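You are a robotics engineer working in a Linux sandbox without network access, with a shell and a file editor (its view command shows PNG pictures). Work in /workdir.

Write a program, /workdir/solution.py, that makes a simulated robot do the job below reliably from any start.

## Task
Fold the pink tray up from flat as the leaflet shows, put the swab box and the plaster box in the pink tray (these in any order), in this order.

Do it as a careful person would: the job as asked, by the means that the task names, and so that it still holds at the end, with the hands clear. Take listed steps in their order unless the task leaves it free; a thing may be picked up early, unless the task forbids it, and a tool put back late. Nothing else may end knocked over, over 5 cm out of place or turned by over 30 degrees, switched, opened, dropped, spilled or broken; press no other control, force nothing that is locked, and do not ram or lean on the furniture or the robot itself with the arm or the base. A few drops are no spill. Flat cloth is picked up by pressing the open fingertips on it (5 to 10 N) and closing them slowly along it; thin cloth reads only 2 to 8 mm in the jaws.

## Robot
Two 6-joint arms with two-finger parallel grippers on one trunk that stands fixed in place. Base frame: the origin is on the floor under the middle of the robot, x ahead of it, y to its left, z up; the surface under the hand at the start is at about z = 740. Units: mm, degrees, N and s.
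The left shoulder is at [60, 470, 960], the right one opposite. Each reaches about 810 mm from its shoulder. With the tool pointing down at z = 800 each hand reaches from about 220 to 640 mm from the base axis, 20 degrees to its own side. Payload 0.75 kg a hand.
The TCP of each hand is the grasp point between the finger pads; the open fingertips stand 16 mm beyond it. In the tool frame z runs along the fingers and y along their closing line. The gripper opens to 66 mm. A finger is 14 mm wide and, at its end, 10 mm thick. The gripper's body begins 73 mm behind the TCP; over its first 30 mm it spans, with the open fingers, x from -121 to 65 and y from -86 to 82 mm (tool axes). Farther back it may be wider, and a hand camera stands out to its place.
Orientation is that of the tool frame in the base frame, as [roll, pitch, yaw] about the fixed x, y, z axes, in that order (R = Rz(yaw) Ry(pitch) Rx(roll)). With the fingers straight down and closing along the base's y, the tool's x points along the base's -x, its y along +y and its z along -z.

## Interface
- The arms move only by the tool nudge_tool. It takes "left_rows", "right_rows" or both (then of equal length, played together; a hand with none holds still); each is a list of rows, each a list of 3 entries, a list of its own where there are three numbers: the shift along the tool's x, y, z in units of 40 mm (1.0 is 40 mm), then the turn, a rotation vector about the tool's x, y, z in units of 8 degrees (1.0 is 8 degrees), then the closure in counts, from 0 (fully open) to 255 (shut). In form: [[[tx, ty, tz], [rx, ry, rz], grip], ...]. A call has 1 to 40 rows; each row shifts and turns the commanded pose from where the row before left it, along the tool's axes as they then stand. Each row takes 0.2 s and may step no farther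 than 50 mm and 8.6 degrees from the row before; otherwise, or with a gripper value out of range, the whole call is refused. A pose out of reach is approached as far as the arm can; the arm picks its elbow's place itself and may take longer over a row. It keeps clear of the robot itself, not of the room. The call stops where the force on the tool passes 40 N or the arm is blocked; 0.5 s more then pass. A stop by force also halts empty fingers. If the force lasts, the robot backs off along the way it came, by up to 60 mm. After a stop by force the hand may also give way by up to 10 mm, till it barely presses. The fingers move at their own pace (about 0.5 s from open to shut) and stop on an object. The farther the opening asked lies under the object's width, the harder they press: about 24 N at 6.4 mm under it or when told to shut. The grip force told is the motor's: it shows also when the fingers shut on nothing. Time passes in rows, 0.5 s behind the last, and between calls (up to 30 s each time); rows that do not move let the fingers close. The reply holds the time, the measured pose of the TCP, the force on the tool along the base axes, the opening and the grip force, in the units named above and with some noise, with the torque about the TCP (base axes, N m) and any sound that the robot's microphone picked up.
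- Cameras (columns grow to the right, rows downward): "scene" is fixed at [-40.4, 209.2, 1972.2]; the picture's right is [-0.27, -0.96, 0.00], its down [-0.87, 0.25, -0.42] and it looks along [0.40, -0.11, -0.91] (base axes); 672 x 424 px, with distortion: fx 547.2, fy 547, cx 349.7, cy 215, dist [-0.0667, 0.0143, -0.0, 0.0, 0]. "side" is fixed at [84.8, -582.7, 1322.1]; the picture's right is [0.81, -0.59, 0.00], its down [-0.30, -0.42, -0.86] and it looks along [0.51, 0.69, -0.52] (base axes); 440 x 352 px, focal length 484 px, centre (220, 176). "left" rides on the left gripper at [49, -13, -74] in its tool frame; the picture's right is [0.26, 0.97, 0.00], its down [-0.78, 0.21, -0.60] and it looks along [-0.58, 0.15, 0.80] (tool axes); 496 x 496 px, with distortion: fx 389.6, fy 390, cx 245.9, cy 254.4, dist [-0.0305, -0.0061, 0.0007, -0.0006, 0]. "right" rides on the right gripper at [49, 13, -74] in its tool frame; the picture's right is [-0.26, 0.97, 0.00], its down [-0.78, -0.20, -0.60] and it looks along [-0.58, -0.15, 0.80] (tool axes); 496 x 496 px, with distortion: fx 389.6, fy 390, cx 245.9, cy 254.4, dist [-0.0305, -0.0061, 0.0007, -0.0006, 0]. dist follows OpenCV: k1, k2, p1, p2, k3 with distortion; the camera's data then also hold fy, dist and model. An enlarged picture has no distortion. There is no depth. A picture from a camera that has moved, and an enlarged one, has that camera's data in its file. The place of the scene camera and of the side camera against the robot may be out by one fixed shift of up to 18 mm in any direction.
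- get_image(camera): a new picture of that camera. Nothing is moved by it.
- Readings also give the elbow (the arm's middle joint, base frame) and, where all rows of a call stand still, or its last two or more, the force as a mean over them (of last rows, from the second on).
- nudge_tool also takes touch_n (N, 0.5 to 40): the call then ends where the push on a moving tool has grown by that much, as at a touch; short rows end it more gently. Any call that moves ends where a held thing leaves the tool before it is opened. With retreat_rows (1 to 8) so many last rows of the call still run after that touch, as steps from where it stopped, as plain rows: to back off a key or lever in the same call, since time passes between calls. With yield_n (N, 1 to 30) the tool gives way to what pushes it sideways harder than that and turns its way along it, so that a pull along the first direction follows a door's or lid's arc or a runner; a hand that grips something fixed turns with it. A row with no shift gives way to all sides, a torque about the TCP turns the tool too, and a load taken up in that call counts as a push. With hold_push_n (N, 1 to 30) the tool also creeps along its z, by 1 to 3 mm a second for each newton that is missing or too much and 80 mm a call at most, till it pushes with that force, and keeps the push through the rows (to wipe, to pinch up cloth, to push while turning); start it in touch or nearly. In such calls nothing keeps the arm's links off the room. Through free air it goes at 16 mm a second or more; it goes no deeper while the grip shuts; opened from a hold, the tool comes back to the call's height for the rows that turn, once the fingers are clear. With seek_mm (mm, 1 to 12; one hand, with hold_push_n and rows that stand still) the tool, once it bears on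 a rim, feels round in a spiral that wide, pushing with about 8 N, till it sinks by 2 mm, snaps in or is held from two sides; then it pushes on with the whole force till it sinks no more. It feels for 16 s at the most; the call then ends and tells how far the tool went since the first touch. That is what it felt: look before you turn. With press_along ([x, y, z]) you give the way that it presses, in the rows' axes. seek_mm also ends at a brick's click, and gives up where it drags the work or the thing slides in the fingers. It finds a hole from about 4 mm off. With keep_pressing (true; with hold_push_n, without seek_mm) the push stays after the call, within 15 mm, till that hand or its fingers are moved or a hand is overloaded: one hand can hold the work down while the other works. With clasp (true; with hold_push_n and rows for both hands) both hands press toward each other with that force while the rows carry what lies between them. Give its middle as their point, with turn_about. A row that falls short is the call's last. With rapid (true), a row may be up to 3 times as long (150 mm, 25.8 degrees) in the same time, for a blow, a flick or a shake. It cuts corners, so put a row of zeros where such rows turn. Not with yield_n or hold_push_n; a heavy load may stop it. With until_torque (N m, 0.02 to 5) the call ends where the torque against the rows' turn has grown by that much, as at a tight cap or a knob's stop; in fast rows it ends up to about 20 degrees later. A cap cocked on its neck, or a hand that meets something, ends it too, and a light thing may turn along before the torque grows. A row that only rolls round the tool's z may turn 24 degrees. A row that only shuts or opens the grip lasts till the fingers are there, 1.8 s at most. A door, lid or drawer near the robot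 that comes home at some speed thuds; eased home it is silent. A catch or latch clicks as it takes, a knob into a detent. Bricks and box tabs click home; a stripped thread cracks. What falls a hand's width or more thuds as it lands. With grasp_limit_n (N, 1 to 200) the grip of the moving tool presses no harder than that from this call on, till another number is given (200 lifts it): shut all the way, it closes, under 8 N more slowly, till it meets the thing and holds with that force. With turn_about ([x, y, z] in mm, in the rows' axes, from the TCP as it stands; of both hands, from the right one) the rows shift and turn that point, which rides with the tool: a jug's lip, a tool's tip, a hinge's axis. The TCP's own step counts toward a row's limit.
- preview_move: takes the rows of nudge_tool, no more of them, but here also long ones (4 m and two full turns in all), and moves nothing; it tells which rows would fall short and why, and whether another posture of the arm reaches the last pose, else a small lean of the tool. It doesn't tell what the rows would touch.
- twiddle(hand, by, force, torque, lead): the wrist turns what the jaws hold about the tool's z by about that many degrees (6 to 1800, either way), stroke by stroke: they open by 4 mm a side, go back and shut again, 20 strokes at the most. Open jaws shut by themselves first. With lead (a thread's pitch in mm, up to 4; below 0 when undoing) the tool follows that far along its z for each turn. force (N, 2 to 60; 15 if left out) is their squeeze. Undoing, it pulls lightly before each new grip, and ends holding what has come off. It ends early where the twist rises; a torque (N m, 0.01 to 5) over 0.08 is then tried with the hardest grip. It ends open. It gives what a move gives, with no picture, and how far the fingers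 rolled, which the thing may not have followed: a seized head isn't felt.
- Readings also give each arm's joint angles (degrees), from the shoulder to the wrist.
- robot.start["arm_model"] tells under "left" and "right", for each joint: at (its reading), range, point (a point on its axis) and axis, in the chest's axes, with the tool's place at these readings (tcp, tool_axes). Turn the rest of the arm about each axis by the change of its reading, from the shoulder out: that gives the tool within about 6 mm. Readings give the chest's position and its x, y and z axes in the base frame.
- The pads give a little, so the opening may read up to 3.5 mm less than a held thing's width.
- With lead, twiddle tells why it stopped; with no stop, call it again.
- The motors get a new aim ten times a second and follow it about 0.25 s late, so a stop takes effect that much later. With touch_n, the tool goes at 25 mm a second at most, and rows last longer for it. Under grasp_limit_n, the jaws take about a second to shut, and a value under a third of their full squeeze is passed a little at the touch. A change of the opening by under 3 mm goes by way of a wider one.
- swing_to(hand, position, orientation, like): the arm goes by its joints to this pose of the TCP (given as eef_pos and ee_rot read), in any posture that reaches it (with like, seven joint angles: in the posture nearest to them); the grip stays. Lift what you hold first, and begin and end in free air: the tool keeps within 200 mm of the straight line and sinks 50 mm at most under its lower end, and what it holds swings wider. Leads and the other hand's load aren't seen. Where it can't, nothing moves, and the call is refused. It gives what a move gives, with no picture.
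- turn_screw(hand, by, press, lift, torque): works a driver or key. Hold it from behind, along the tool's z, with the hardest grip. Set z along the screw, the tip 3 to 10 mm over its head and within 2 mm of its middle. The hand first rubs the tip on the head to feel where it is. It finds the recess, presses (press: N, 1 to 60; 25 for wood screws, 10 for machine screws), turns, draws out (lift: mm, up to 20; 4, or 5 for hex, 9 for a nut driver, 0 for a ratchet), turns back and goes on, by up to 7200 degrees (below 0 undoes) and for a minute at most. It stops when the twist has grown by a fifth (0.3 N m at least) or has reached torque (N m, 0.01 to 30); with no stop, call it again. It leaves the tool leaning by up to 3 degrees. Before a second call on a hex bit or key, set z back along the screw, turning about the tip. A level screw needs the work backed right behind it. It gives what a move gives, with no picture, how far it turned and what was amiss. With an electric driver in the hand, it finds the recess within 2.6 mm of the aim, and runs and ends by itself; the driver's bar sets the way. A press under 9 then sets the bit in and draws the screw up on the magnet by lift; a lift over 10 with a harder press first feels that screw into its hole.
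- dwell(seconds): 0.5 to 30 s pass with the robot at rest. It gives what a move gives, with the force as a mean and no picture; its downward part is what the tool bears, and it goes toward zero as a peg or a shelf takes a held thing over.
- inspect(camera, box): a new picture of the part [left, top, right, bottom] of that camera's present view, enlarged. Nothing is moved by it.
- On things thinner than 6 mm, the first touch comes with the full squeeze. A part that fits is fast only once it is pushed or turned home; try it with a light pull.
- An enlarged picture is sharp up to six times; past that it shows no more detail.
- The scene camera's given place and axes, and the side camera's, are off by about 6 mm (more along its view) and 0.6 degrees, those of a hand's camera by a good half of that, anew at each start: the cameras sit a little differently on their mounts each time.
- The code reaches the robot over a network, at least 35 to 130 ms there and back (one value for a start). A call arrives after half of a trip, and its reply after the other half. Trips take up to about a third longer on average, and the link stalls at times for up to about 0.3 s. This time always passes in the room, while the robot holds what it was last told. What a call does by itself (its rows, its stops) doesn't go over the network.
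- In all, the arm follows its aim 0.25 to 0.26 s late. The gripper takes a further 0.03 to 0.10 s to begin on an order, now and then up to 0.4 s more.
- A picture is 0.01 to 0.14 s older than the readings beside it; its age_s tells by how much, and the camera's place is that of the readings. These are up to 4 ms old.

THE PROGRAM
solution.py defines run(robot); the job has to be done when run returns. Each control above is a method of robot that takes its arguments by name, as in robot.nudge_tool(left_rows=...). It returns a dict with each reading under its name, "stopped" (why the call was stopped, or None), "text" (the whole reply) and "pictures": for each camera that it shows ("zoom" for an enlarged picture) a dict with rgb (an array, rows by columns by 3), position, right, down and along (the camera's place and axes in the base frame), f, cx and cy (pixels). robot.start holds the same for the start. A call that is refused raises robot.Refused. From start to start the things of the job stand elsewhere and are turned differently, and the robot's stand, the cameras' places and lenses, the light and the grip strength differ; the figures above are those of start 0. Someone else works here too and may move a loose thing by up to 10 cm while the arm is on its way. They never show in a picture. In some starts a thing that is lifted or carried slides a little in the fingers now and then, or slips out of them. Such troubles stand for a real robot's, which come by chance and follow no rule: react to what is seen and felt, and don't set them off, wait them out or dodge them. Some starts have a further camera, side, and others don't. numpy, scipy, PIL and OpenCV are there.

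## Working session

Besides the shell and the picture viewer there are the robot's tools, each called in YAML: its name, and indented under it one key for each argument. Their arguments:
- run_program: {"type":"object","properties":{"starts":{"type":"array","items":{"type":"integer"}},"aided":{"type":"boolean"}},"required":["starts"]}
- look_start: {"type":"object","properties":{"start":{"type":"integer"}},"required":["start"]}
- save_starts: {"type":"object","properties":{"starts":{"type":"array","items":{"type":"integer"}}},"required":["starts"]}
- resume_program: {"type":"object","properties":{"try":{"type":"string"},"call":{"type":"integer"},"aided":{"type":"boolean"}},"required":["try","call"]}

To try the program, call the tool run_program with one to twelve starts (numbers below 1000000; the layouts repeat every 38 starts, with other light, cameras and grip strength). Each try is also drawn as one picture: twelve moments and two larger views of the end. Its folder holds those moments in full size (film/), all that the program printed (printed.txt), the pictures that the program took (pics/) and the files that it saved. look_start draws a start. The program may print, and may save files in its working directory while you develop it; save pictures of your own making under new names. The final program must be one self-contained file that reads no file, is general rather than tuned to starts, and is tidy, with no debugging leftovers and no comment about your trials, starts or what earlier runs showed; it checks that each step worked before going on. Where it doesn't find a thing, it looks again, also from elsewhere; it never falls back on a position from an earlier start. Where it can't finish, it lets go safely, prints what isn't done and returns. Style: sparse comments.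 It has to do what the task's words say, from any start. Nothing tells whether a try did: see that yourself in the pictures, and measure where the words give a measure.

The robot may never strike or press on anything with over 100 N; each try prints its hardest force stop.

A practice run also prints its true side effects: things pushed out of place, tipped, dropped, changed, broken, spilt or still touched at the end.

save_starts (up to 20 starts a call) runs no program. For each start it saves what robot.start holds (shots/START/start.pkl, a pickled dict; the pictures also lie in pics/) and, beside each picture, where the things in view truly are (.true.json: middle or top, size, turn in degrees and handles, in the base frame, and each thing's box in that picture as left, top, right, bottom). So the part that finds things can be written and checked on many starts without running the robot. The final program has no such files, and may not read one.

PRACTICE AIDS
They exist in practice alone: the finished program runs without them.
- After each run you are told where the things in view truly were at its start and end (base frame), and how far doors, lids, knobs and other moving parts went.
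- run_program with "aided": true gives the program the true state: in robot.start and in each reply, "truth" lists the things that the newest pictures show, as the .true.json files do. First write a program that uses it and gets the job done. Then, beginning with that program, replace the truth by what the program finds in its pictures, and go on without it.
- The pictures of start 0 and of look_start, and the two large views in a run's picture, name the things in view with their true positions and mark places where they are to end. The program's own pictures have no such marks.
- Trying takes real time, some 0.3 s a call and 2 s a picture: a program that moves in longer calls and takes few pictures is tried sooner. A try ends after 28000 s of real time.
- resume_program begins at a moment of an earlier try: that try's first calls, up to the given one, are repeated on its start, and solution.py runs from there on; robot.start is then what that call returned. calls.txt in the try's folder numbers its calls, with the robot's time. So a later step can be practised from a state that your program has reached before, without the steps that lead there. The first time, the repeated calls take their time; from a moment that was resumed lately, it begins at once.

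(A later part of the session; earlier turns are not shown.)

run_program:
  starts: [2,3,11,15,29,28,31,6]
  aided: true

```text
start 2: the program ran to its end; ended at 1521 s after 586 calls; force stops 3, the hardest at 40 N; side effects: none; picture: runs/058_start2/film.png
truly, at the start (base frame, mm): pink tray middle [371.0, 73.0, 741.0], turned -122.0 degrees; swab box middle [528.0, -28.0, 758.0], turned 172.0 degrees; pink tray inside top [374.0, 70.0, 742.0], turned -122.0 degrees; plaster box middle [536.0, -208.0, 758.0], turned -13.0 degrees; pink tray front wall middle [299.0, 117.0, 741.0], turned to 0.0 degrees (shut 90.0, open 0.0); pink tray left front ear middle [360.0, 214.0, 741.0], turned to 0.0 degrees (shut 90.0, open 0.0); pink tray left outer wall middle [431.0, 170.0, 741.0], turned to 0.0 degrees (shut 90.0, open 0.0); pink tray right back ear middle [381.0, -69.0, 741.0], turned to 0.0 degrees (shut 90.0, open 0.0); pink tray right inner wall middle [284.0, -69.0, 741.0], turned to 0.0 degrees (shut 90.0, open 0.0); pink tray right wall top middle [297.0, -47.0, 741.0], turned to 0.0 degrees (shut 90.0, open 0.0); pink tray left wall top middle [444.0, 192.0, 741.0], turned to 0.0 degrees (shut 90.0, open 0.0); pink tray right front ear middle [240.0, 18.0, 741.0], turned to 0.0 degrees (shut 90.0, open 0.0); pink tray right outer wall middle [311.0, -25.0, 741.0], turned to 0.0 degrees (shut 90.0, open 0.0); pink tray back wall middle [443.0, 28.0, 741.0], turned to -0.0 degrees (shut 90.0, open 0.0); sale burst middle [480.0, 325.0, 812.0], turned -90.0 degrees; pink tray left inner wall middle [457.0, 214.0, 741.0], turned to 0.0 degrees (shut 90.0, open 0.0)
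truly, at the end (base frame, mm): pink tray middle [414.0, -50.0, 741.0], turned -91.0 degrees; swab box middle [569.0, -57.0, 758.0], turned 172.0 degrees; pink tray inside top [418.0, -50.0, 742.0], turned -91.0 degrees; plaster box middle [536.0, -208.0, 758.0], turned -13.0 degrees; figure seven tile middle [287.0, 419.0, 776.0], turned -90.0 degrees; figure two tile middle [287.0, 352.0, 776.0], turned -90.0 degrees; figure zero tile middle [287.0, 487.0, 776.0], turned -90.0 degrees; yellow lane ticket middle [287.0, -502.0, 766.0], turned -90.0 degrees; black travel pack middle [427.0, -420.0, 776.0], turned 94.0 degrees; sale burst middle [480.0, 325.0, 812.0], turned -90.0 degrees; black lane ticket middle [287.0, -577.0, 766.0], turned -90.0 degrees; yellow travel pack middle [422.0, -535.0, 776.0], turned -85.0 degrees; figure rail middle [392.0, 520.0, 759.0], turned -88.0 degrees; white travel pack middle [532.0, -420.0, 776.0], turned -87.0 degrees; blue travel pack middle [527.0, -535.0, 776.0], turned -94.0 degrees; pink tray right inner wall middle [412.0, -176.0, 776.0], turned to 74.2 degrees (shut 90.0, open 0.0)
truly, parts that move: pink tray front wall turns from 90 (shut) to 0 (open) degrees: 0 at the start, 0 to 156.3 on the way, 82.4 at the end; pink tray left front ear turns from 90 (shut) to 0 (open) degrees: 0 at the start, -45.4 to 160.6 on the way, 68.3 at the end; pink tray left outer wall turns from 90 (shut) to 0 (open) degrees: 0 at the start, 0 to 0.9 on the way, 0.2 at the end; pink tray right back ear turns from 90 (shut) to 0 (open) degrees: 0 at the start, -24.6 to 167 on the way, 87.4 at the end; pink tray right inner wall turns from 90 (shut) to 0 (open) degrees: 0 at the start, -1.4 to 126.3 on the way, 74.2 at the end; pink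 tray right wall top turns from 90 (shut) to 0 (open) degrees: 0 at the start, -0.5 to 89.8 on the way, 36 at the end; pink tray left wall top turns from 90 (shut) to 0 (open) degrees: 0 at the start, 0 to 0.2 on the way, -0 at the end; pink tray right front ear turns from 90 (shut) to 0 (open) degrees: 0 at the start, -45.4 to 164 on the way, 87 at the end

start 3: the program ran to its end; ended at 1161 s after 371 calls; force stops 0; side effects: none; picture: runs/058_start3/film.png
truly, at the start (base frame, mm): pink tray middle [364.0, -29.0, 741.0], turned -122.0 degrees; swab box middle [549.0, 246.0, 758.0], turned 117.0 degrees; pink tray inside top [368.0, -31.0, 742.0], turned -122.0 degrees; plaster box middle [580.0, 50.0, 758.0], turned 173.0 degrees; pink tray right outer wall middle [304.0, -126.0, 741.0], turned to 0.0 degrees (shut 90.0, open 0.0); pink tray right wall top middle [290.0, -148.0, 741.0], turned to 0.0 degrees (shut 90.0, open 0.0); pink tray right back ear middle [374.0, -171.0, 741.0], turned to 0.0 degrees (shut 90.0, open 0.0); pink tray back wall middle [436.0, -74.0, 741.0], turned to -0.0 degrees (shut 90.0, open 0.0); pink tray right inner wall middle [276.0, -170.0, 741.0], turned to 0.0 degrees (shut 90.0, open 0.0); pink tray right front ear middle [233.0, -83.0, 741.0], turned to 0.0 degrees (shut 90.0, open 0.0); pink tray front wall middle [293.0, 16.0, 741.0], turned to 0.0 degrees (shut 90.0, open 0.0); pink tray left outer wall middle [425.0, 68.0, 741.0], turned to 0.0 degrees (shut 90.0, open 0.0); pink tray left front ear middle [355.0, 113.0, 741.0], turned to 0.0 degrees (shut 90.0, open 0.0); pink tray left back ear middle [496.0, 24.0, 741.0], turned to 0.0 degrees (shut 90.0, open 0.0); black travel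 pack middle [427.0, -320.0, 776.0], turned 94.0 degrees; pink tray left inner wall middle [452.0, 111.0, 741.0], turned to 0.0 degrees (shut 90.0, open 0.0)
truly, at the end (base frame, mm): pink tray middle [399.0, 48.0, 741.0], turned -94.0 degrees; swab box middle [398.0, 88.0, 760.0], turned -95.0 degrees; pink tray inside top [403.0, 48.0, 742.0], turned -94.0 degrees; plaster box middle [580.0, 50.0, 758.0], turned 173.0 degrees; yellow lane ticket middle [287.0, -402.0, 766.0], turned -90.0 degrees; figure two tile middle [287.0, 452.0, 776.0], turned -90.0 degrees; black lane ticket middle [287.0, -478.0, 766.0], turned -90.0 degrees; yellow travel pack middle [422.0, -435.0, 776.0], turned -85.0 degrees; figure seven tile middle [287.0, 519.0, 776.0], turned -90.0 degrees; sale burst middle [480.0, 425.0, 812.0], turned -90.0 degrees; black travel pack middle [427.0, -320.0, 776.0], turned 94.0 degrees; figure zero tile middle [287.0, 587.0, 776.0], turned -90.0 degrees; blue travel pack middle [527.0, -435.0, 776.0], turned -94.0 degrees; white travel pack middle [532.0, -320.0, 776.0], turned -87.0 degrees; pink tray left front ear middle [370.0, 139.0, 765.0], turned to 89.5 degrees (shut 90.0, open 0.0); pink tray left wall top middle [406.0, 137.0, 788.0], turned to 86.4 degrees (shut 90.0, open 0.0)
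truly, parts that move: pink tray right outer wall turns from 90 (shut) to 0 (open) degrees: 0 at the start, 0 to 90.7 on the way, 89.4 at the end; pink tray right wall top turns from 90 (shut) to 0 (open) degrees: 0 at the start, 0 to 100.9 on the way, 86.6 at the end; pink tray right back ear turns from 90 (shut) to 0 (open) degrees: 0 at the start, -33.8 to 171 on the way, 89.5 at the end; pink tray back wall turns from 90 (shut) to 0 (open) degrees: -0 at the start, -0 to 152.8 on the way, 84.8 at the end; pink tray right inner wall turns from 90 (shut) to 0 (open) degrees: 0 at the start, -0.2 to 105.5 on the way, 92.5 at the end; pink tray right front ear turns from 90 (shut) to 0 (open) degrees: 0 at the start, -52.4 to 164.4 on the way, 89.5 at the end; pink tray front wall turns from 90 (shut) to 0 (open) degrees: 0 at the start, 0 to 157.8 on the way, 84.8 at the end; pink tray left outer wall turns from 90 (shut) to 0 (open) degrees: 0 at the start, 0 to 90.6 on the way, 89.4 at the end

start 11: the program ran to its end; ended at 849 s after 299 calls; force stops 0; side effects: none; picture: runs/058_start11/film.png
truly, at the start (base frame, mm): pink tray middle [367.0, 128.0, 741.0], turned -88.0 degrees; swab box middle [558.0, 120.0, 758.0], turned -52.0 degrees; pink tray inside top [371.0, 128.0, 742.0], turned -88.0 degrees; plaster box middle [545.0, -33.0, 758.0], turned 4.0 degrees; sale burst middle [480.0, 525.0, 812.0], turned -90.0 degrees; pink tray left inner wall middle [362.0, 294.0, 741.0], turned to 0.0 degrees (shut 90.0, open 0.0); pink tray left back ear middle [446.0, 246.0, 741.0], turned to 0.0 degrees (shut 90.0, open 0.0); pink tray left wall top middle [363.0, 268.0, 741.0], turned to 0.0 degrees (shut 90.0, open 0.0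); pink tray left outer wall middle [363.0, 243.0, 741.0], turned to 0.0 degrees (shut 90.0, open 0.0); pink tray left front ear middle [280.0, 241.0, 741.0], turned to 0.0 degrees (shut 90.0, open 0.0); figure two tile middle [287.0, 552.0, 776.0], turned -90.0 degrees; black lane ticket middle [287.0, -378.0, 766.0], turned -90.0 degrees; pink tray back wall middle [451.0, 131.0, 741.0], turned to -0.0 degrees (shut 90.0, open 0.0); yellow travel pack middle [422.0, -335.0, 776.0], turned -85.0 degrees; shelf tray leaflet middle [730.0, 192.0, 873.0], turned -89.0 degrees; figure seven tile middle [287.0, 619.0, 776.0], turned -90.0 degrees
truly, at the end (base frame, mm): pink tray middle [395.0, 102.0, 741.0], turned -91.0 degrees; swab box middle [398.0, 144.0, 760.0], turned -93.0 degrees; pink tray inside top [399.0, 102.0, 742.0], turned -91.0 degrees; plaster box middle [400.0, 73.0, 760.0], turned -90.0 degrees; black lane ticket middle [287.0, -378.0, 766.0], turned -90.0 degrees; yellow lane ticket middle [287.0, -302.0, 766.0], turned -90.0 degrees; figure two tile middle [287.0, 552.0, 776.0], turned -90.0 degrees; yellow travel pack middle [422.0, -335.0, 776.0], turned -85.0 degrees; sale burst middle [480.0, 525.0, 812.0], turned -90.0 degrees; pink tray left front ear middle [360.0, 192.0, 765.0], turned to 89.5 degrees (shut 90.0, open 0.0); pink tray left wall top middle [396.0, 191.0, 788.0], turned to 87.4 degrees (shut 90.0, open 0.0); figure seven tile middle [287.0, 619.0, 776.0], turned -90.0 degrees; pink tray left outer wall middle [396.0, 193.0, 765.0], turned to 89.4 degrees (shut 90.0, open 0.0); pink tray left inner wall middle [396.0, 189.0, 765.0], turned to 92.6 degrees (shut 90.0, open 0.0); black travel pack middle [427.0, -220.0,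 776.0], turned 94.0 degrees; pink tray left back ear middle [433.0, 191.0, 765.0], turned to 89.5 degrees (shut 90.0, open 0.0)
truly, parts that move: pink tray left inner wall turns from 90 (shut) to 0 (open) degrees: 0 at the start, -1.4 to 108.6 on the way, 92.6 at the end; pink tray left back ear turns from 90 (shut) to 0 (open) degrees: 0 at the start, -33.1 to 169 on the way, 89.5 at the end; pink tray left wall top turns from 90 (shut) to 0 (open) degrees: 0 at the start, 0 to 95.2 on the way, 87.4 at the end; pink tray left outer wall turns from 90 (shut) to 0 (open) degrees: 0 at the start, 0 to 90.9 on the way, 89.4 at the end; pink tray left front ear turns from 90 (shut) to 0 (open) degrees: 0 at the start, -44.5 to 170.6 on the way, 89.5 at the end; pink tray back wall turns from 90 (shut) to 0 (open) degrees: -0 at the start, -0 to 152.7 on the way, 85.2 at the end; pink tray front wall turns from 90 (shut) to 0 (open) degrees: 0 at the start, 0 to 156.2 on the way, 85.2 at the end; pink tray right front ear turns from 90 (shut) to 0 (open) degrees: 0 at the start, -44.5 to 156 on the way, 89.5 at the end

start 15: the program ran to its end; ended at 859 s after 326 calls; force stops 0; side effects: none; picture: runs/058_start15/film.png
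truly, at the start (base frame, mm): pink tray middle [367.0, -139.0, 741.0], turned -104.0 degrees; swab box middle [483.0, 199.0, 758.0], turned -98.0 degrees; pink tray inside top [371.0, -140.0, 742.0], turned -104.0 degrees; plaster box middle [552.0, -85.0, 758.0], turned -21.0 degrees; pink tray left inner wall middle [406.0, 22.0, 741.0], turned to 0.0 degrees (shut 90.0, open 0.0); pink tray left front ear middle [313.0, -7.0, 741.0], turned to 0.0 degrees (shut 90.0, open 0.0); pink tray left wall top middle [400.0, -2.0, 741.0], turned to 0.0 degrees (shut 90.0, open 0.0); pink tray right outer wall middle [340.0, -250.0, 741.0], turned to 0.0 degrees (shut 90.0, open 0.0); pink tray right back ear middle [421.0, -270.0, 741.0], turned to 0.0 degrees (shut 90.0, open 0.0); pink tray right wall top middle [334.0, -275.0, 741.0], turned to 0.0 degrees (shut 90.0, open 0.0); pink tray left outer wall middle [394.0, -27.0, 741.0], turned to 0.0 degrees (shut 90.0, open 0.0); pink tray right inner wall middle [328.0, -300.0, 741.0], turned to 0.0 degrees (shut 90.0, open 0.0); pink tray back wall middle [449.0, -159.0, 741.0], turned to -0.0 degrees (shut 90.0, open 0.0); pink tray right front ear middle [259.0, -231.0, 741.0], turned to 0.0 degrees (shut 90.0, open 0.0); black travel pack middle [427.0, -420.0, 776.0], turned 94.0 degrees; pink tray left back ear middle [474.0, -46.0, 741.0], turned to 0.0 degrees (shut 90.0, open 0.0)
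truly, at the end (base frame, mm): pink tray middle [397.0, -49.0, 741.0], turned -89.0 degrees; swab box middle [399.0, -10.0, 760.0], turned 91.0 degrees; pink tray inside top [401.0, -49.0, 742.0], turned -89.0 degrees; plaster box middle [405.0, -85.0, 760.0], turned -89.0 degrees; figure seven tile middle [287.0, 419.0, 776.0], turned -90.0 degrees; figure two tile middle [287.0, 352.0, 776.0], turned -90.0 degrees; figure zero tile middle [287.0, 487.0, 776.0], turned -90.0 degrees; yellow lane ticket middle [287.0, -502.0, 766.0], turned -90.0 degrees; black travel pack middle [427.0, -420.0, 776.0], turned 94.0 degrees; sale burst middle [480.0, 325.0, 812.0], turned -90.0 degrees; black lane ticket middle [287.0, -577.0, 766.0], turned -90.0 degrees; figure rail middle [392.0, 520.0, 759.0], turned -88.0 degrees; yellow travel pack middle [422.0, -535.0, 776.0], turned -85.0 degrees; white travel pack middle [532.0, -420.0, 776.0], turned -87.0 degrees; sign foot middle [507.0, 520.0, 754.0], turned -90.0 degrees; pink tray right front ear middle [361.0, -138.0, 765.0], turned to 89.5 degrees (shut 90.0, open 0.0)
truly, parts that move: pink tray left inner wall turns from 90 (shut) to 0 (open) degrees: 0 at the start, -1.5 to 108.3 on the way, 92.5 at the end; pink tray left front ear turns from 90 (shut) to 0 (open) degrees: 0 at the start, -38.9 to 158.6 on the way, 89.5 at the end; pink tray left wall top turns from 90 (shut) to 0 (open) degrees: 0 at the start, 0 to 95.1 on the way, 87 at the end; pink tray right outer wall turns from 90 (shut) to 0 (open) degrees: 0 at the start, 0 to 91.8 on the way, 89.4 at the end; pink tray right back ear turns from 90 (shut) to 0 (open) degrees: 0 at the start, -28.3 to 167.8 on the way, 89.5 at the end; pink tray right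 wall top turns from 90 (shut) to 0 (open) degrees: 0 at the start, 0 to 96.3 on the way, 87.6 at the end; pink tray left outer wall turns from 90 (shut) to 0 (open) degrees: 0 at the start, 0 to 89.9 on the way, 89.4 at the end; pink tray right inner wall turns from 90 (shut) to 0 (open) degrees: 0 at the start, -1.3 to 109.4 on the way, 91.5 at the end

start 29: the program ran to its end; ended at 429 s after 284 calls; force stops 0; side effects: none; picture: runs/058_start29/film.png
truly, at the start (base frame, mm): pink tray middle [401.0, 109.0, 741.0], turned -109.0 degrees; swab box middle [558.0, 20.0, 758.0], turned -12.0 degrees; pink tray inside top [404.0, 108.0, 742.0], turned -109.0 degrees; plaster box middle [517.0, 282.0, 760.0], turned -180.0 degrees; sale burst middle [480.0, 425.0, 812.0], turned -90.0 degrees; black lane ticket middle [287.0, -478.0, 766.0], turned -90.0 degrees; yellow travel pack middle [422.0, -435.0, 776.0], turned -85.0 degrees; figure two tile middle [287.0, 452.0, 776.0], turned -90.0 degrees; blue travel pack middle [527.0, -435.0, 776.0], turned -94.0 degrees; pink tray left inner wall middle [455.0, 265.0, 741.0], turned to -0.0 degrees (shut 90.0, open 0.0); figure seven tile middle [287.0, 519.0, 776.0], turned -90.0 degrees; yellow lane ticket middle [287.0, -402.0, 766.0], turned -90.0 degrees; pink tray left wall top middle [447.0, 241.0, 741.0], turned to -0.0 degrees (shut 90.0, open 0.0); pink tray left front ear middle [360.0, 245.0, 741.0], turned to -0.0 degrees (shut 90.0, open 0.0); pink tray left outer wall middle [438.0, 217.0, 741.0], turned to -0.0 degrees (shut 90.0, open 0.0); figure zero tile middle [287.0, 587.0, 776.0], turned -90.0 degrees
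truly, at the end (base frame, mm): pink tray middle [379.0, 33.0, 741.0], turned -92.0 degrees; swab box middle [558.0, 20.0, 758.0], turned -12.0 degrees; pink tray inside top [383.0, 33.0, 742.0], turned -92.0 degrees; plaster box middle [495.0, 249.0, 758.0], turned 153.0 degrees; yellow lane ticket middle [287.0, -402.0, 766.0], turned -90.0 degrees; figure two tile middle [287.0, 452.0, 776.0], turned -90.0 degrees; black lane ticket middle [287.0, -478.0, 766.0], turned -90.0 degrees; figure seven tile middle [287.0, 519.0, 776.0], turned -90.0 degrees; yellow travel pack middle [422.0, -435.0, 776.0], turned -85.0 degrees; sale burst middle [480.0, 425.0, 812.0], turned -90.0 degrees; black travel pack middle [427.0, -320.0, 776.0], turned 94.0 degrees; figure zero tile middle [287.0, 587.0, 776.0], turned -90.0 degrees; pink tray left inner wall middle [384.0, 198.0, 741.0], turned to 0.0 degrees (shut 90.0, open 0.0); blue travel pack middle [527.0, -435.0, 776.0], turned -94.0 degrees; pink tray left wall top middle [383.0, 173.0, 741.0], turned to 0.1 degrees (shut 90.0, open 0.0); figure rail middle [392.0, 620.0, 759.0], turned -88.0 degrees
truly, parts that move: pink tray left inner wall turns from 90 (shut) to 0 (open) degrees: -0 at the start, -0.1 to 0.4 on the way, 0 at the end; pink tray left wall top turns from 90 (shut) to 0 (open) degrees: -0 at the start, -0.5 to 0.1 on the way, 0.1 at the end; pink tray left front ear turns from 90 (shut) to 0 (open) degrees: -0 at the start, -0 to -0 on the way, 0 at the end; pink tray left outer wall turns from 90 (shut) to 0 (open) degrees: -0 at the start, -0.6 to 0.1 on the way, 0 at the end; pink tray left back ear turns from 90 (shut) to 0 (open) degrees: 0 at the start, 0 to 0 on the way, 0 at the end;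 pink tray front wall turns from 90 (shut) to 0 (open) degrees: -0 at the start, -0 to 0.1 on the way, 0 at the end; pink tray right front ear turns from 90 (shut) to 0 (open) degrees: -0 at the start, -0 to -0 on the way, 0 at the end; pink tray back wall turns from 90 (shut) to 0 (open) degrees: 0 at the start, 0 to 0.8 on the way, 0.7 at the end

start 28: the program ran to its end; ended at 1114 s after 444 calls; force stops 2, the hardest at 40 N; side effects: ps white back was pushed out of place; picture: runs/058_start28/film.png
truly, at the start (base frame, mm): pink tray middle [417.0, -59.0, 741.0], turned -58.0 degrees; swab box middle [613.0, 89.0, 758.0], turned -171.0 degrees; pink tray inside top [420.0, -57.0, 742.0], turned -58.0 degrees; plaster box middle [599.0, -103.0, 759.0], turned 59.0 degrees; pink tray right front ear middle [406.0, -200.0, 741.0], turned to 0.0 degrees (shut 90.0, open 0.0); pink tray front wall middle [345.0, -103.0, 741.0], turned to -0.0 degrees (shut 90.0, open 0.0); pink tray right outer wall middle [477.0, -156.0, 741.0], turned to 0.0 degrees (shut 90.0, open 0.0); pink tray right wall top middle [490.0, -178.0, 741.0], turned to 0.0 degrees (shut 90.0, open 0.0); pink tray right inner wall middle [504.0, -200.0, 741.0], turned to 0.0 degrees (shut 90.0, open 0.0); pink tray right back ear middle [548.0, -113.0, 741.0], turned to -0.0 degrees (shut 90.0, open 0.0); pink tray left front ear middle [286.0, -4.0, 741.0], turned to -0.0 degrees (shut 90.0, open 0.0); pink tray back wall middle [489.0, -15.0, 741.0], turned to -0.0 degrees (shut 90.0, open 0.0); pink tray left outer wall middle [357.0, 39.0, 741.0], turned to 0.0 degrees (shut 90.0, open 0.0); figure zero tile middle [336.0, 437.0, 776.0], turned -90.0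 degrees; figure rail middle [442.0, 470.0, 759.0], turned -88.0 degrees; pink tray left wall top middle [343.0, 61.0, 741.0], turned to 0.0 degrees (shut 90.0, open 0.0)
truly, at the end (base frame, mm): pink tray middle [434.0, -375.0, 741.0], turned 167.0 degrees; swab box middle [613.0, 89.0, 758.0], turned -171.0 degrees; pink tray inside top [433.0, -379.0, 742.0], turned 167.0 degrees; plaster box middle [546.0, -500.0, 758.0], turned 78.0 degrees; pink tray right inner wall middle [297.0, -344.0, 781.0], turned to 59.8 degrees (shut 90.0, open 0.0); figure zero tile middle [336.0, 437.0, 776.0], turned -90.0 degrees; figure seven tile middle [336.0, 370.0, 776.0], turned -90.0 degrees; pink tray right back ear middle [338.0, -393.0, 767.0], turned to 87.5 degrees (shut 90.0, open 0.0); pink tray right wall top middle [299.0, -345.0, 757.0], turned to 11.6 degrees (shut 90.0, open 0.0); pink tray right outer wall middle [323.0, -350.0, 748.0], turned to 17.7 degrees (shut 90.0, open 0.0); figure two tile middle [336.0, 303.0, 776.0], turned -90.0 degrees; pink tray right front ear middle [355.0, -319.0, 766.0], turned to 87.8 degrees (shut 90.0, open 0.0); pink tray back wall middle [419.0, -439.0, 764.0], turned to 80.4 degrees (shut 90.0, open 0.0); yellow lane ticket middle [337.0, -552.0, 766.0], turned -90.0 degrees; pink tray front wall middle [448.0, -313.0, 764.0], turned to 82.2 degrees (shut 90.0, open 0.0); figure rail middle [442.0, 470.0, 759.0], turned -88.0 degrees
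truly, parts that move: pink tray right front ear turns from 90 (shut) to 0 (open) degrees: 0 at the start, -46 to 172 on the way, 87.8 at the end; pink tray front wall turns from 90 (shut) to 0 (open) degrees: -0 at the start, -0 to 156.5 on the way, 82.2 at the end; pink tray right outer wall turns from 90 (shut) to 0 (open) degrees: 0 at the start, -0.1 to 93.7 on the way, 17.7 at the end; pink tray right wall top turns from 90 (shut) to 0 (open) degrees: 0 at the start, 0 to 65.7 on the way, 11.6 at the end; pink tray right inner wall turns from 90 (shut) to 0 (open) degrees: 0 at the start, -1.6 to 126.6 on the way, 59.8 at the end; pink tray right back ear turns from 90 (shut) to 0 (open) degrees: -0 at the start, -29.3 to 169.2 on the way, 87.5 at the end; pink tray left front ear turns from 90 (shut) to 0 (open) degrees: -0 at the start, -46 to 163.2 on the way, 79.3 at the end; pink tray back wall turns from 90 (shut) to 0 (open) degrees: -0 at the start, -0.4 to 151.7 on the way, 80.4 at the end

start 31: the program ran to its end; ended at 824 s after 286 calls; force stops 0; side effects: none; picture: runs/058_start31/film.png
truly, at the start (base frame, mm): pink tray middle [437.0, 82.0, 741.0], turned -96.0 degrees; swab box middle [598.0, 88.0, 758.0], turned 51.0 degrees; pink tray inside top [441.0, 82.0, 742.0], turned -96.0 degrees; plaster box middle [597.0, -104.0, 758.0], turned 86.0 degrees; pink tray left front ear middle [367.0, 206.0, 741.0], turned to 0.0 degrees (shut 90.0, open 0.0); pink tray left outer wall middle [449.0, 196.0, 741.0], turned to 0.0 degrees (shut 90.0, open 0.0); pink tray left wall top middle [452.0, 222.0, 741.0], turned to 0.0 degrees (shut 90.0, open 0.0); pink tray left inner wall middle [455.0, 247.0, 741.0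], turned to 0.0 degrees (shut 90.0, open 0.0); pink tray front wall middle [353.0, 92.0, 741.0], turned to 0.0 degrees (shut 90.0, open 0.0); pink tray left back ear middle [532.0, 188.0, 741.0], turned to 0.0 degrees (shut 90.0, open 0.0); pink tray back wall middle [521.0, 73.0, 741.0], turned to -0.0 degrees (shut 90.0, open 0.0); pink tray right front ear middle [342.0, -23.0, 741.0], turned to 0.0 degrees (shut 90.0, open 0.0); pink tray right outer wall middle [424.0, -31.0, 741.0], turned to 0.0 degrees (shut 90.0, open 0.0); sale burst middle [530.0, 475.0, 812.0], turned -90.0 degrees; figure two tile middle [337.0, 502.0, 776.0], turned -90.0 degrees; pink tray right wall top middle [421.0, -57.0, 741.0], turned to 0.0 degrees (shut 90.0, open 0.0)
truly, at the end (base frame, mm): pink tray middle [401.0, 75.0, 741.0], turned -93.0 degrees; swab box middle [401.0, 112.0, 760.0], turned 87.0 degrees; pink tray inside top [405.0, 75.0, 742.0], turned -93.0 degrees; plaster box middle [403.0, 38.0, 760.0], turned 88.0 degrees; black lane ticket middle [337.0, -428.0, 766.0], turned -90.0 degrees; yellow lane ticket middle [337.0, -353.0, 766.0], turned -90.0 degrees; figure two tile middle [337.0, 502.0, 776.0], turned -90.0 degrees; yellow travel pack middle [472.0, -385.0, 776.0], turned -85.0 degrees; figure seven tile middle [337.0, 569.0, 776.0], turned -90.0 degrees; pink tray left front ear middle [370.0, 165.0, 765.0], turned to 89.5 degrees (shut 90.0, open 0.0); pink tray left wall top middle [406.0, 164.0, 788.0], turned to 88.7 degrees (shut 90.0, open 0.0); pink tray left outer wall middle [406.0, 166.0, 765.0], turned to 89.4 degrees (shut 90.0, open 0.0); sale burst middle [530.0, 475.0, 812.0], turned -90.0 degrees; pink tray left inner wall middle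 [406.0, 161.0, 765.0], turned to 91.6 degrees (shut 90.0, open 0.0); black travel pack middle [477.0, -270.0, 776.0], turned 94.0 degrees; figure zero tile middle [337.0, 637.0, 776.0], turned -90.0 degrees
truly, parts that move: pink tray left front ear turns from 90 (shut) to 0 (open) degrees: 0 at the start, -41.8 to 172 on the way, 89.5 at the end; pink tray left outer wall turns from 90 (shut) to 0 (open) degrees: 0 at the start, -0.1 to 90.7 on the way, 89.4 at the end; pink tray left wall top turns from 90 (shut) to 0 (open) degrees: 0 at the start, 0 to 97.7 on the way, 88.7 at the end; pink tray left inner wall turns from 90 (shut) to 0 (open) degrees: 0 at the start, -1.3 to 108.3 on the way, 91.6 at the end; pink tray front wall turns from 90 (shut) to 0 (open) degrees: 0 at the start, 0 to 155.4 on the way, 85.4 at the end; pink tray left back ear turns from 90 (shut) to 0 (open) degrees: 0 at the start, -30.9 to 166.7 on the way, 89.5 at the end; pink tray back wall turns from 90 (shut) to 0 (open) degrees: -0 at the start, -0 to 152.1 on the way, 85.4 at the end; pink tray right front ear turns from 90 (shut) to 0 (open) degrees: 0 at the start, -41.8 to 164.5 on the way, 89.5 at the end

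start 6: the program ran to its end; ended at 711 s after 298 calls; force stops 5, the hardest at 40 N; side effects: none; picture: runs/058_start6/film.png
truly, at the start (base frame, mm): pink tray middle [328.0, 20.0, 741.0], turned 63.0 degrees; swab box middle [537.0, 87.0, 758.0], turned -66.0 degrees; pink tray inside top [325.0, 22.0, 742.0], turned 63.0 degrees; plaster box middle [531.0, -84.0, 758.0], turned 91.0 degrees; sale burst middle [480.0, 325.0, 812.0], turned -90.0 degrees; pink tray right inner wall middle [404.0, 168.0, 741.0], turned to 0.0 degrees (shut 90.0, open 0.0); pink tray right wall top middle [392.0, 145.0, 741.0], turned to 0.0 degrees (shut 90.0, open 0.0); pink tray right back ear middle [307.0, 161.0, 741.0], turned to 0.0 degrees (shut 90.0, open 0.0); pink tray right outer wall middle [380.0, 122.0, 741.0], turned to 0.0 degrees (shut 90.0, open 0.0); figure two tile middle [287.0, 352.0, 776.0], turned -90.0 degrees; pink tray left front ear middle [350.0, -120.0, 741.0], turned to 0.0 degrees (shut 90.0, open 0.0); pink tray left outer wall middle [276.0, -82.0, 741.0], turned to 0.0 degrees (shut 90.0, open 0.0); pink tray left wall top middle [264.0, -105.0, 741.0], turned to 0.0 degrees (shut 90.0, open 0.0); pink tray right front ear middle [454.0, 85.0, 741.0], turned to 0.0 degrees (shut 90.0, open 0.0); pink tray left inner wall middle [253.0, -127.0, 741.0], turned to 0.0 degrees (shut 90.0, open 0.0); pink tray front wall middle [403.0, -18.0, 741.0], turned to 0.0 degrees (shut 90.0, open 0.0)
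truly, at the end (base frame, mm): pink tray middle [400.0, -29.0, 741.0], turned 85.0 degrees; swab box middle [565.0, 118.0, 758.0], turned -65.0 degrees; pink tray inside top [396.0, -28.0, 742.0], turned 85.0 degrees; plaster box middle [559.0, -122.0, 758.0], turned 88.0 degrees; figure seven tile middle [287.0, 419.0, 776.0], turned -90.0 degrees; figure two tile middle [287.0, 352.0, 776.0], turned -90.0 degrees; figure zero tile middle [287.0, 487.0, 776.0], turned -90.0 degrees; yellow lane ticket middle [287.0, -502.0, 766.0], turned -90.0 degrees; black travel pack middle [427.0, -420.0, 776.0], turned 94.0 degrees; sale burst middle [480.0, 325.0, 812.0], turned -90.0 degrees; figure rail middle [392.0, 520.0, 759.0], turned -88.0 degrees; black lane ticket middle [287.0, -577.0, 766.0], turned -90.0 degrees; yellow travel pack middle [422.0, -535.0, 776.0], turned -85.0 degrees; white travel pack middle [532.0, -420.0, 776.0], turned -87.0 degrees; pink tray left inner wall middle [385.0, -194.0, 741.0], turned to -0.1 degrees (shut 90.0, open 0.0); sign foot middle [507.0, 520.0, 754.0], turned -90.0 degrees
truly, parts that move: pink tray right inner wall turns from 90 (shut) to 0 (open) degrees: 0 at the start, -0.5 to 0.1 on the way, -0.1 at the end; pink tray right wall top turns from 90 (shut) to 0 (open) degrees: 0 at the start, -0.2 to 0.2 on the way, -0 at the end; pink tray right back ear turns from 90 (shut) to 0 (open) degrees: 0 at the start, -51.6 to 0.1 on the way, -31.2 at the end; pink tray right outer wall turns from 90 (shut) to 0 (open) degrees: 0 at the start, 0 to 1 on the way, 0.1 at the end; pink tray left front ear turns from 90 (shut) to 0 (open) degrees: 0 at the start, -29.1 to 172 on the way, 95.7 at the end; pink tray left outer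 wall turns from 90 (shut) to 0 (open) degrees: 0 at the start, 0 to 0.9 on the way, 0 at the end; pink tray left wall top turns from 90 (shut) to 0 (open) degrees: 0 at the start, 0 to 1.3 on the way, 0.1 at the end; pink tray right front ear turns from 90 (shut) to 0 (open) degrees: 0 at the start, -29.1 to 1 on the way, -7.3 at the end
```

```bash
cd /workdir; python tools/brief.py 058; grep FLAP runs/058*/log.txt; cat /tmp/sim_all.txt | cut -c1-200 | tail -40
```

```text
## 2: bench [375 -11 -90] right  slide_box(swab R) drag() drag() lift_wall(R -1 10 FW^18) lift_wall(R -1 13 FW^66) fold_wall(R -1 168) lift_wall(R 1 6 BW^64) fold_wall(R 1 178) ears straighten(R) lift_flap(R 9 ROW^24 RWT^26 RIW^14) roll_flap(R RFE^103 RBE^99 ROW^92 RWT^67 RIW^123)@243 open_flap(R) <298 FORCE r> roll_flap(R FAILED RFE^105 RBE^104 ROW^64 RWT^90 RIW^99)@282 roll_flap(R RFE^99 RBE^98 ROW^23 RWT^88 RIW^100)@307 roll_flap(R BW^78 RFE^99 RBE^98 ROW^24 RWT^88 RIW^102)@338 <385 FORCE r> roll_flap(R FAILED RFE^99 RBE^97 ROW^23 RWT^84 RIW^100)@369 open_flap(R) roll_flap(R RFE^98 RBE^97 ROW^44 RWT^79 RIW^123)@402 roll_flap(R RFE^95 RBE^94 ROW^23 RWT^64 RIW^126)@433 roll_flap(R RFE^95 ROW^23 RWT^66 RIW^126)@464 roll_flap(R RFE^94 ROW^22 RWT^67 RIW^121)@495 roll_flap(R RFE^95 ROW^23 RWT^65 RIW^126)@526 <577 FORCE r> roll_flap(R FAILED RFE^95 ROW^23 RWT^65 RIW^120)@557 {Stopped because a side does not close. Not done: folding the tray, packing the swab box, packing the plaster box.} {END calls 586 t1518 real 2277 cpu 77 clicks 0}
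## 3: bench [376 62 -90] left  drag() lift_wall(L -1 10 FW^16) lift_wall(L -1 13 FW^64) fold_wall(L -1 168) lift_wall(L 1 6 BW^67) fold_wall(L 1 178) ears straighten(L) lift_flap(R 9 ROW^21 RWT^36 RIW^15) <219 click, click> roll_flap(R RFE^96 RBE^99 ROW^91 RWT^101 RIW^106)@203 lift_flap(L 9 LOW^22 LWT^23 LIW^14) lift_flap(L 7 LOW^27 LWT^30 LIW^14) <267 click, click> roll_flap(L LOW^91 LWT^93 LIW^108)@250 pack(swab L 1 0 -38) {slide_box: the plaster box is not where it was} slide_box(plaster L FAILED)@291 {slide_box: the plaster box is not where it was} slide_box(plaster L FAILED)@299 {slide_box: the plaster box is not where it was} slide_box(plaster L FAILED)@307 {slide_box: the plaster box is not where it was} slide_box(plaster L FAILED)@315 {slide_box: the plaster box is not where it was} slide_box(plaster L FAILED)@322 {slide_box: the plaster box is not where it was} slide_box(plaster L FAILED)@329 {slide_box: the plaster box is not where it was} slide_box(plaster L FAILED)@336 {slide_box: the plaster box is not where it was} slide_box(plaster L FAILED)@343 {slide_box: the plaster box is not where it was} slide_box(plaster L FAILED)@350 {slide_box: the plaster box is not where it was} slide_box(plaster L FAILED)@357 {slide_box: the plaster box is not where it was} slide_box(plaster L FAILED)@364 {Stopped because a box cannot be brought into the tray. Not done: packing the plaster box.} {END calls 371 t1159 real 1684 cpu 257 clicks 4}
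## 6: bench [374 -31 -90] right  slide_box(swab L) slide_box(plaster R) drag() drag() lift_wall(R -1 10 BW^64) fold_wall(R -1 168) <176 FORCE l> lift_wall(R 1 6 FAILED)@171 lift_wall(R 1 3 FW^65) <204 FORCE l> fold_wall(R 1 178 FAILED FW^151 LFE^1 RFE^1)@197 <219 FORCE r> <222 FORCE r> drag() <235 FORCE l> drag() ears fold_ear(R -1 170) fold_ear(R -1 170) {Stopped because an ear does not stay in. Not done: folding the tray, packing the swab box, packing the plaster box.} {END calls 298 t711 real 1043 cpu 47 clicks 0}
## 11: bench [390 108 -90] left  slide_box(swab L) drag() lift_wall(L -1 10 FW^67) fold_wall(L -1 168) lift_wall(L 1 6 BW^69) fold_wall(L 1 178) ears straighten(L) lift_flap(R 9 ROW^19 RWT^42 RIW^14) <224 click, click> roll_flap(R RFE^101 RBE^99 ROW^92 RWT^102 RIW^108)@208 lift_flap(L 9 LOW^26 LWT^35 LIW^15) <260 click, click> roll_flap(L LOW^91 LWT^95 LIW^109)@244 pack(swab L -1 0 -38) pack(plaster R -1 35 34) {The tray is folded and holds both boxes.} {END calls 299 t846 real 1224 cpu 52 clicks 4}
## 15: bench [386 -26 -90] right  slide_box(swab L) slide_box(plaster R) drag() lift_wall(R -1 10 FW^65) fold_wall(R -1 168) lift_wall(R 1 6 BW^67) fold_wall(R 1 178) ears straighten(R) lift_flap(R 9 ROW^29 RWT^32 RIW^14) <252 click, click> roll_flap(R RFE^100 RBE^100 ROW^92 RWT^96 RIW^109)@232 lift_flap(L 9 LOW^23 LWT^23 LIW^14) <287 click, click> roll_flap(L LFE^94 LOW^90 LWT^95 LIW^108)@271 pack(swab L -1 0 -38) pack(plaster R -1 10 37) {The tray is folded and holds both boxes.} {END calls 326 t856 real 1218 cpu 55 clicks 4}
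## 28: bench [369 -32 -90] right  drag() drag() slide_box(plaster R) drag() slide_box(plaster R) drag() slide_box(plaster R) drag() lift_wall(R -1 10 FW^20) lift_wall(R -1 13 FW^71) fold_wall(R -1 168) <243 FORCE l> lift_wall(R 1 6 FAILED)@238 lift_wall(R 1 3 BW^67) fold_wall(R 1 178) ears straighten(R) lift_flap(R 9 RWT^16 RIW^15) lift_flap(R 7 ROW^24 RWT^40 RIW^14) <360 stopped in row 4 (right hand): the held > roll_flap(R RFE^116 RBE^111 ROW^94 RWT^66 RIW^122)@347 open_flap(R) roll_flap(R RBE^110 ROW^91 RWT^56 RIW^127)@386 <420 FORCE r> open_flap(R FAILED ROW^50 RWT^26 RIW^97)@417 NOMATCH {Stopped because the plaster box cannot be found. Not done: folding the tray, packing the swab box, packing the plaster box.} {END calls 444 t1114 real 1615 cpu 73 clicks 0}
## 29: bench [385 43 -90] left  drag() slide_box(plaster L) drag() slide_box(plaster L) drag() drag() slide_box(plaster L) drag() slide_box(plaster L) drag() slide_box(plaster L) drag() slide_box(plaster L) drag() {Stopped because the blank does not stay where it can be folded. Not done: folding the tray, packing the swab box, packing the plas} {END calls 284 t427 real 696 cpu 42 clicks 0}
## 31: bench [400 92 -90] left  drag() lift_wall(L -1 10 FW^67) fold_wall(L -1 168) lift_wall(L 1 6 BW^69) fold_wall(L 1 178) ears straighten(L) lift_flap(R 9 ROW^18 RWT^43 RIW^14) <207 click, click> roll_flap(R RBE^98 ROW^91 RWT^104 RIW^108)@187 lift_flap(L 9 LOW^23 LWT^38 LIW^15) <247 click, click> roll_flap(L LOW^91 LWT^98 LIW^108)@227 pack(plaster R -1 20 38) pack(swab L 1 20 -38) {The tray is folded and holds both boxes.} {END calls 286 t821 real 1201 cpu 49 clicks 4}
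runs/058_start11/log.txt:    FLAP 214 [52 64 11] true [53 64 10] d[1.9 -4.1]
runs/058_start11/log.txt:    FLAP 250 [55 58 11] true [58 56 11] d[1.8 3.5]
runs/058_start15/log.txt:    FLAP 238 [55 59 11] true [57 58 12] d[2.6 -2.4]
runs/058_start15/log.txt:    FLAP 277 [52 62 11] true [50 62 14] d[2.8 3.8]
runs/058_start2/log.txt:    FLAP 249 [52 62 11] true [55 57 13] d[2.1 -1.5]
runs/058_start2/log.txt:    FLAP 288 [52 66 11] true [56 28 48] d[0.8 -3.5]
runs/058_start2/log.txt:    FLAP 313 [32 79 11] true [17 49 46] d[4.0 -5.7]
runs/058_start2/log.txt:    FLAP 344 [32 74 11] true [20 49 51] d[3.5 -5.2]
runs/058_start2/log.txt:    FLAP 375 [32 74 11] true [15 49 52] d[1.4 -5.6]
runs/058_start2/log.txt:    FLAP 408 [47 68 11] true [44 38 47] d[0.6 -3.0]
runs/058_start2/log.txt:    FLAP 439 [32 79 11] true [15 36 72] d[3.4 -5.3]
runs/058_start2/log.txt:    FLAP 470 [32 79 11] true [17 36 73] d[2.2 -5.6]
runs/058_start2/log.txt:    FLAP 501 [32 79 11] true [16 36 73] d[3.7 -3.4]
runs/058_start2/log.txt:    FLAP 532 [32 79 11] true [17 36 73] d[2.5 -3.8]
runs/058_start2/log.txt:    FLAP 563 [32 79 11] true [17 36 74] d[2.4 -4.3]
runs/058_start28/log.txt:    FLAP 353 [55 54 11] true [62 53 8] d[1.3 -0.8]
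runs/058_start28/log.txt:    FLAP 392 [52 64 11] true [53 29 48] d[-1.2 -1.7]
runs/058_start3/log.txt:    FLAP 209 [52 59 11] true [53 59 10] d[1.2 -1.4]
runs/058_start3/log.txt:    FLAP 256 [55 56 11] true [56 56 11] d[0.8 3.0]
runs/058_start31/log.txt:    FLAP 193 [47 66 11] true [49 67 10] d[3.1 -1.4]
runs/058_start31/log.txt:    FLAP 233 [52 61 11] true [55 59 10] d[1.0 1.9]
0 | bench [380 21 -90] left shift [-1 0 2] | END calls 352 t893 real 59 cpu 59 clicks 4 | slides 1 drags 1 | tray 4 pack
1 | bench [378 -60 -90] right shift [0 0 -1] | END calls 376 t933 real 70 cpu 124 clicks 4 | slides 2 drags 1 | tray 5 pack
2 | bench [380 -29 -90] right shift [2 2 -7] | END calls 358 t857 real 74 cpu 185 clicks 4 | slides 2 drags 1 | tray 4 pack
3 | bench [360 69 -90] left shift [0 0 0] | END calls 331 t824 real 68 cpu 249 clicks 4 | slides 1 drags 1 | tray 7 pack
4 | bench [387 35 -90] left shift [-2 -2 9] | END calls 367 t901 real 66 cpu 310 clicks 4 | slides 2 drags 1
5 | bench [390 -36 -90] right shift [1 -0 -4] | END calls 321 t817 real 72 cpu 377 clicks 4 | slides 1 drags 1 | tray 9 pack
6 | bench [374 -56 -90] right shift [4 -3 -23] | END calls 376 t903 real 62 cpu 437 clicks 4 | slides 2 drags 1
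7 | bench [382 -39 -90] right shift [1 0 -6] | END calls 367 t923 real 56 cpu 492 clicks 4 | slides 1 drags 1 | box 4 fold_ear
8 | bench [404 -18 -90] right shift [4 1 -13] | END calls 362 t891 real 64 cpu 553 clicks 4 | slides 2 drags 1
9 | bench [394 -87 -90] right shift [4 1 -15] | END calls 382 t979 real 66 cpu 617 clicks 4 | slides 1 drags 1 | box 4 fold_ear | tray 8 pack
10 | bench [396 88 -90] left shift [2 1 -9] | END calls 330 t826 real 58 cpu 674 clicks 4 | slides 1 drags 1 | tray 5 pack
11 | bench [380 73 -90] left shift [-2 -1 6] | END calls 355 t891 real 58 cpu 732 clicks 4 | slides 1 drags 1 | pack 10 roll_flap | tray 3 pack
12 | bench [380 24 -90] left shift [-1 -0 4] | END calls 334 t828 real 57 cpu 788 clicks 4 | slides 1 drags 1
13 | bench [365 73 -90] left shift [-1 -0 6] | END calls 358 t884 real 61 cpu 849 clicks 4 | slides 2 drags 1
14 | bench [374 -17 -90] right shift [-2 4 -16] | END calls 388 t911 real 63 cpu 912 clicks 4 | slides 3 drags 1 | tray -0 pack
15 | bench [397 -21 -90] right shift [0 0 0] | END calls 352 t861 real 60 cpu 972 clicks 4 | slides 2 drags 1 | burst -0 slide_box
16 | bench [387 -39 -90] right shift [-1 2 5] | END calls 325 t867 real 58 cpu 1029 clicks 4 | slides 0 drags 1 | burst -2 pack
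17 | bench [373 72 -90] left shift [2 1 -8] | END calls 347 t850 real 82 cpu 1110 clicks 4 | slides 2 drags 1 | pack 10 roll_flap
18 | bench [387 52 -90] left shift [-1 -1 3] | END calls 360 t891 real 88 cpu 1193 clicks 4 | slides 2 drags 1
19 | bench [386 24 -90] left shift [-0 -0 2] | END calls 347 t848 real 83 cpu 1270 clicks 4 | slides 2 drags 1
20 | bench [383 15 -90] left shift [-2 -2 8] | END calls 352 t860 real 68 cpu 1335 clicks 4 | slides 2 drags 1
21 | bench [380 -52 -90] right shift [2 -1 -18] | END calls 353 t876 real 56 cpu 1389 clicks 4 | slides 1 drags 1
22 | bench [399 34 -90] left shift [4 3 -15] | END calls 347 t928 real 54 cpu 1443 clicks 4 | slides 0 drags 1
23 | bench [377 88 -90] left shift [1 -0 -4] | END calls 334 t867 real 62 cpu 1504 clicks 4 | slides 1 drags 1 | pack 9 roll_flap | tray 12 pack
24 | bench [369 32 -90] left shift [2 1 -13] | END calls 315 t826 real 56 cpu 1559 clicks 4 | slides 0 drags 1 | box 4 fold_ear
25 | bench [379 40 -90] left shift [1 0 -8] | END calls 346 t870 real 62 cpu 1621 clicks 4 | slides 1 drags 1
26 | bench [402 78 -90] left shift [-1 0 4] | END calls 371 t902 real 75 cpu 1694 clicks 4 | slides 2 drags 1
27 | bench [368 31 -90] left shift [-1 -0 5] | END calls 334 t852 real 78 cpu 1771 clicks 4 | slides 1 drags 1 | tray 2 pack
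28 | bench [396 -21 -90] right shift [2 -2 -8] | END calls 351 t904 real 77 cpu 1848 clicks 4 | slides 1 drags 1 | tray 1 pack
29 | bench [387 34 -90] left shift [1 1 -7] | END calls 326 t817 real 67 cpu 1915 clicks 4 | slides 1 drags 1 | tray 2 pack
30 | bench [366 31 -90] left shift [0 -0 -11] | END calls 345 t862 real 64 cpu 1979 clicks 4 | slides 1 drags 1
31 | bench [385 66 -90] left shift [-0 -0 1] | END calls 307 t796 real 68 cpu 2047 clicks 4 | slides 0 drags 1 | tray 11 pack
32 | bench [373 31 -90] left shift [0 0 -3] | END calls 370 t961 real 77 cpu 2124 clicks 4 | slides 1 drags 1 | box 3 fold_ear | tray 5 pack
33 | bench [378 96 -90] left shift [0 -0 1] | END calls 328 t829 real 59 cpu 2183 clicks 4 | slides 1 drags 1 | pack 11 slide_box | tray 12 pack
34 | bench [379 63 -90] left shift [-3 4 17] | END calls 335 t884 real 57 cpu 2240 clicks 4 | slides 0 drags 1 | tray 2 pack
35 | bench [394 31 -90] left shift [-1 -0 6] | END calls 381 t1020 real 72 cpu 2312 clicks 4 | slides 1 drags 1
36 | bench [394 84 -90] left shift [1 0 -5] | END calls 354 t867 real 72 cpu 2384 clicks 4 | slides 2 drags 1 | tray 12 pack
```

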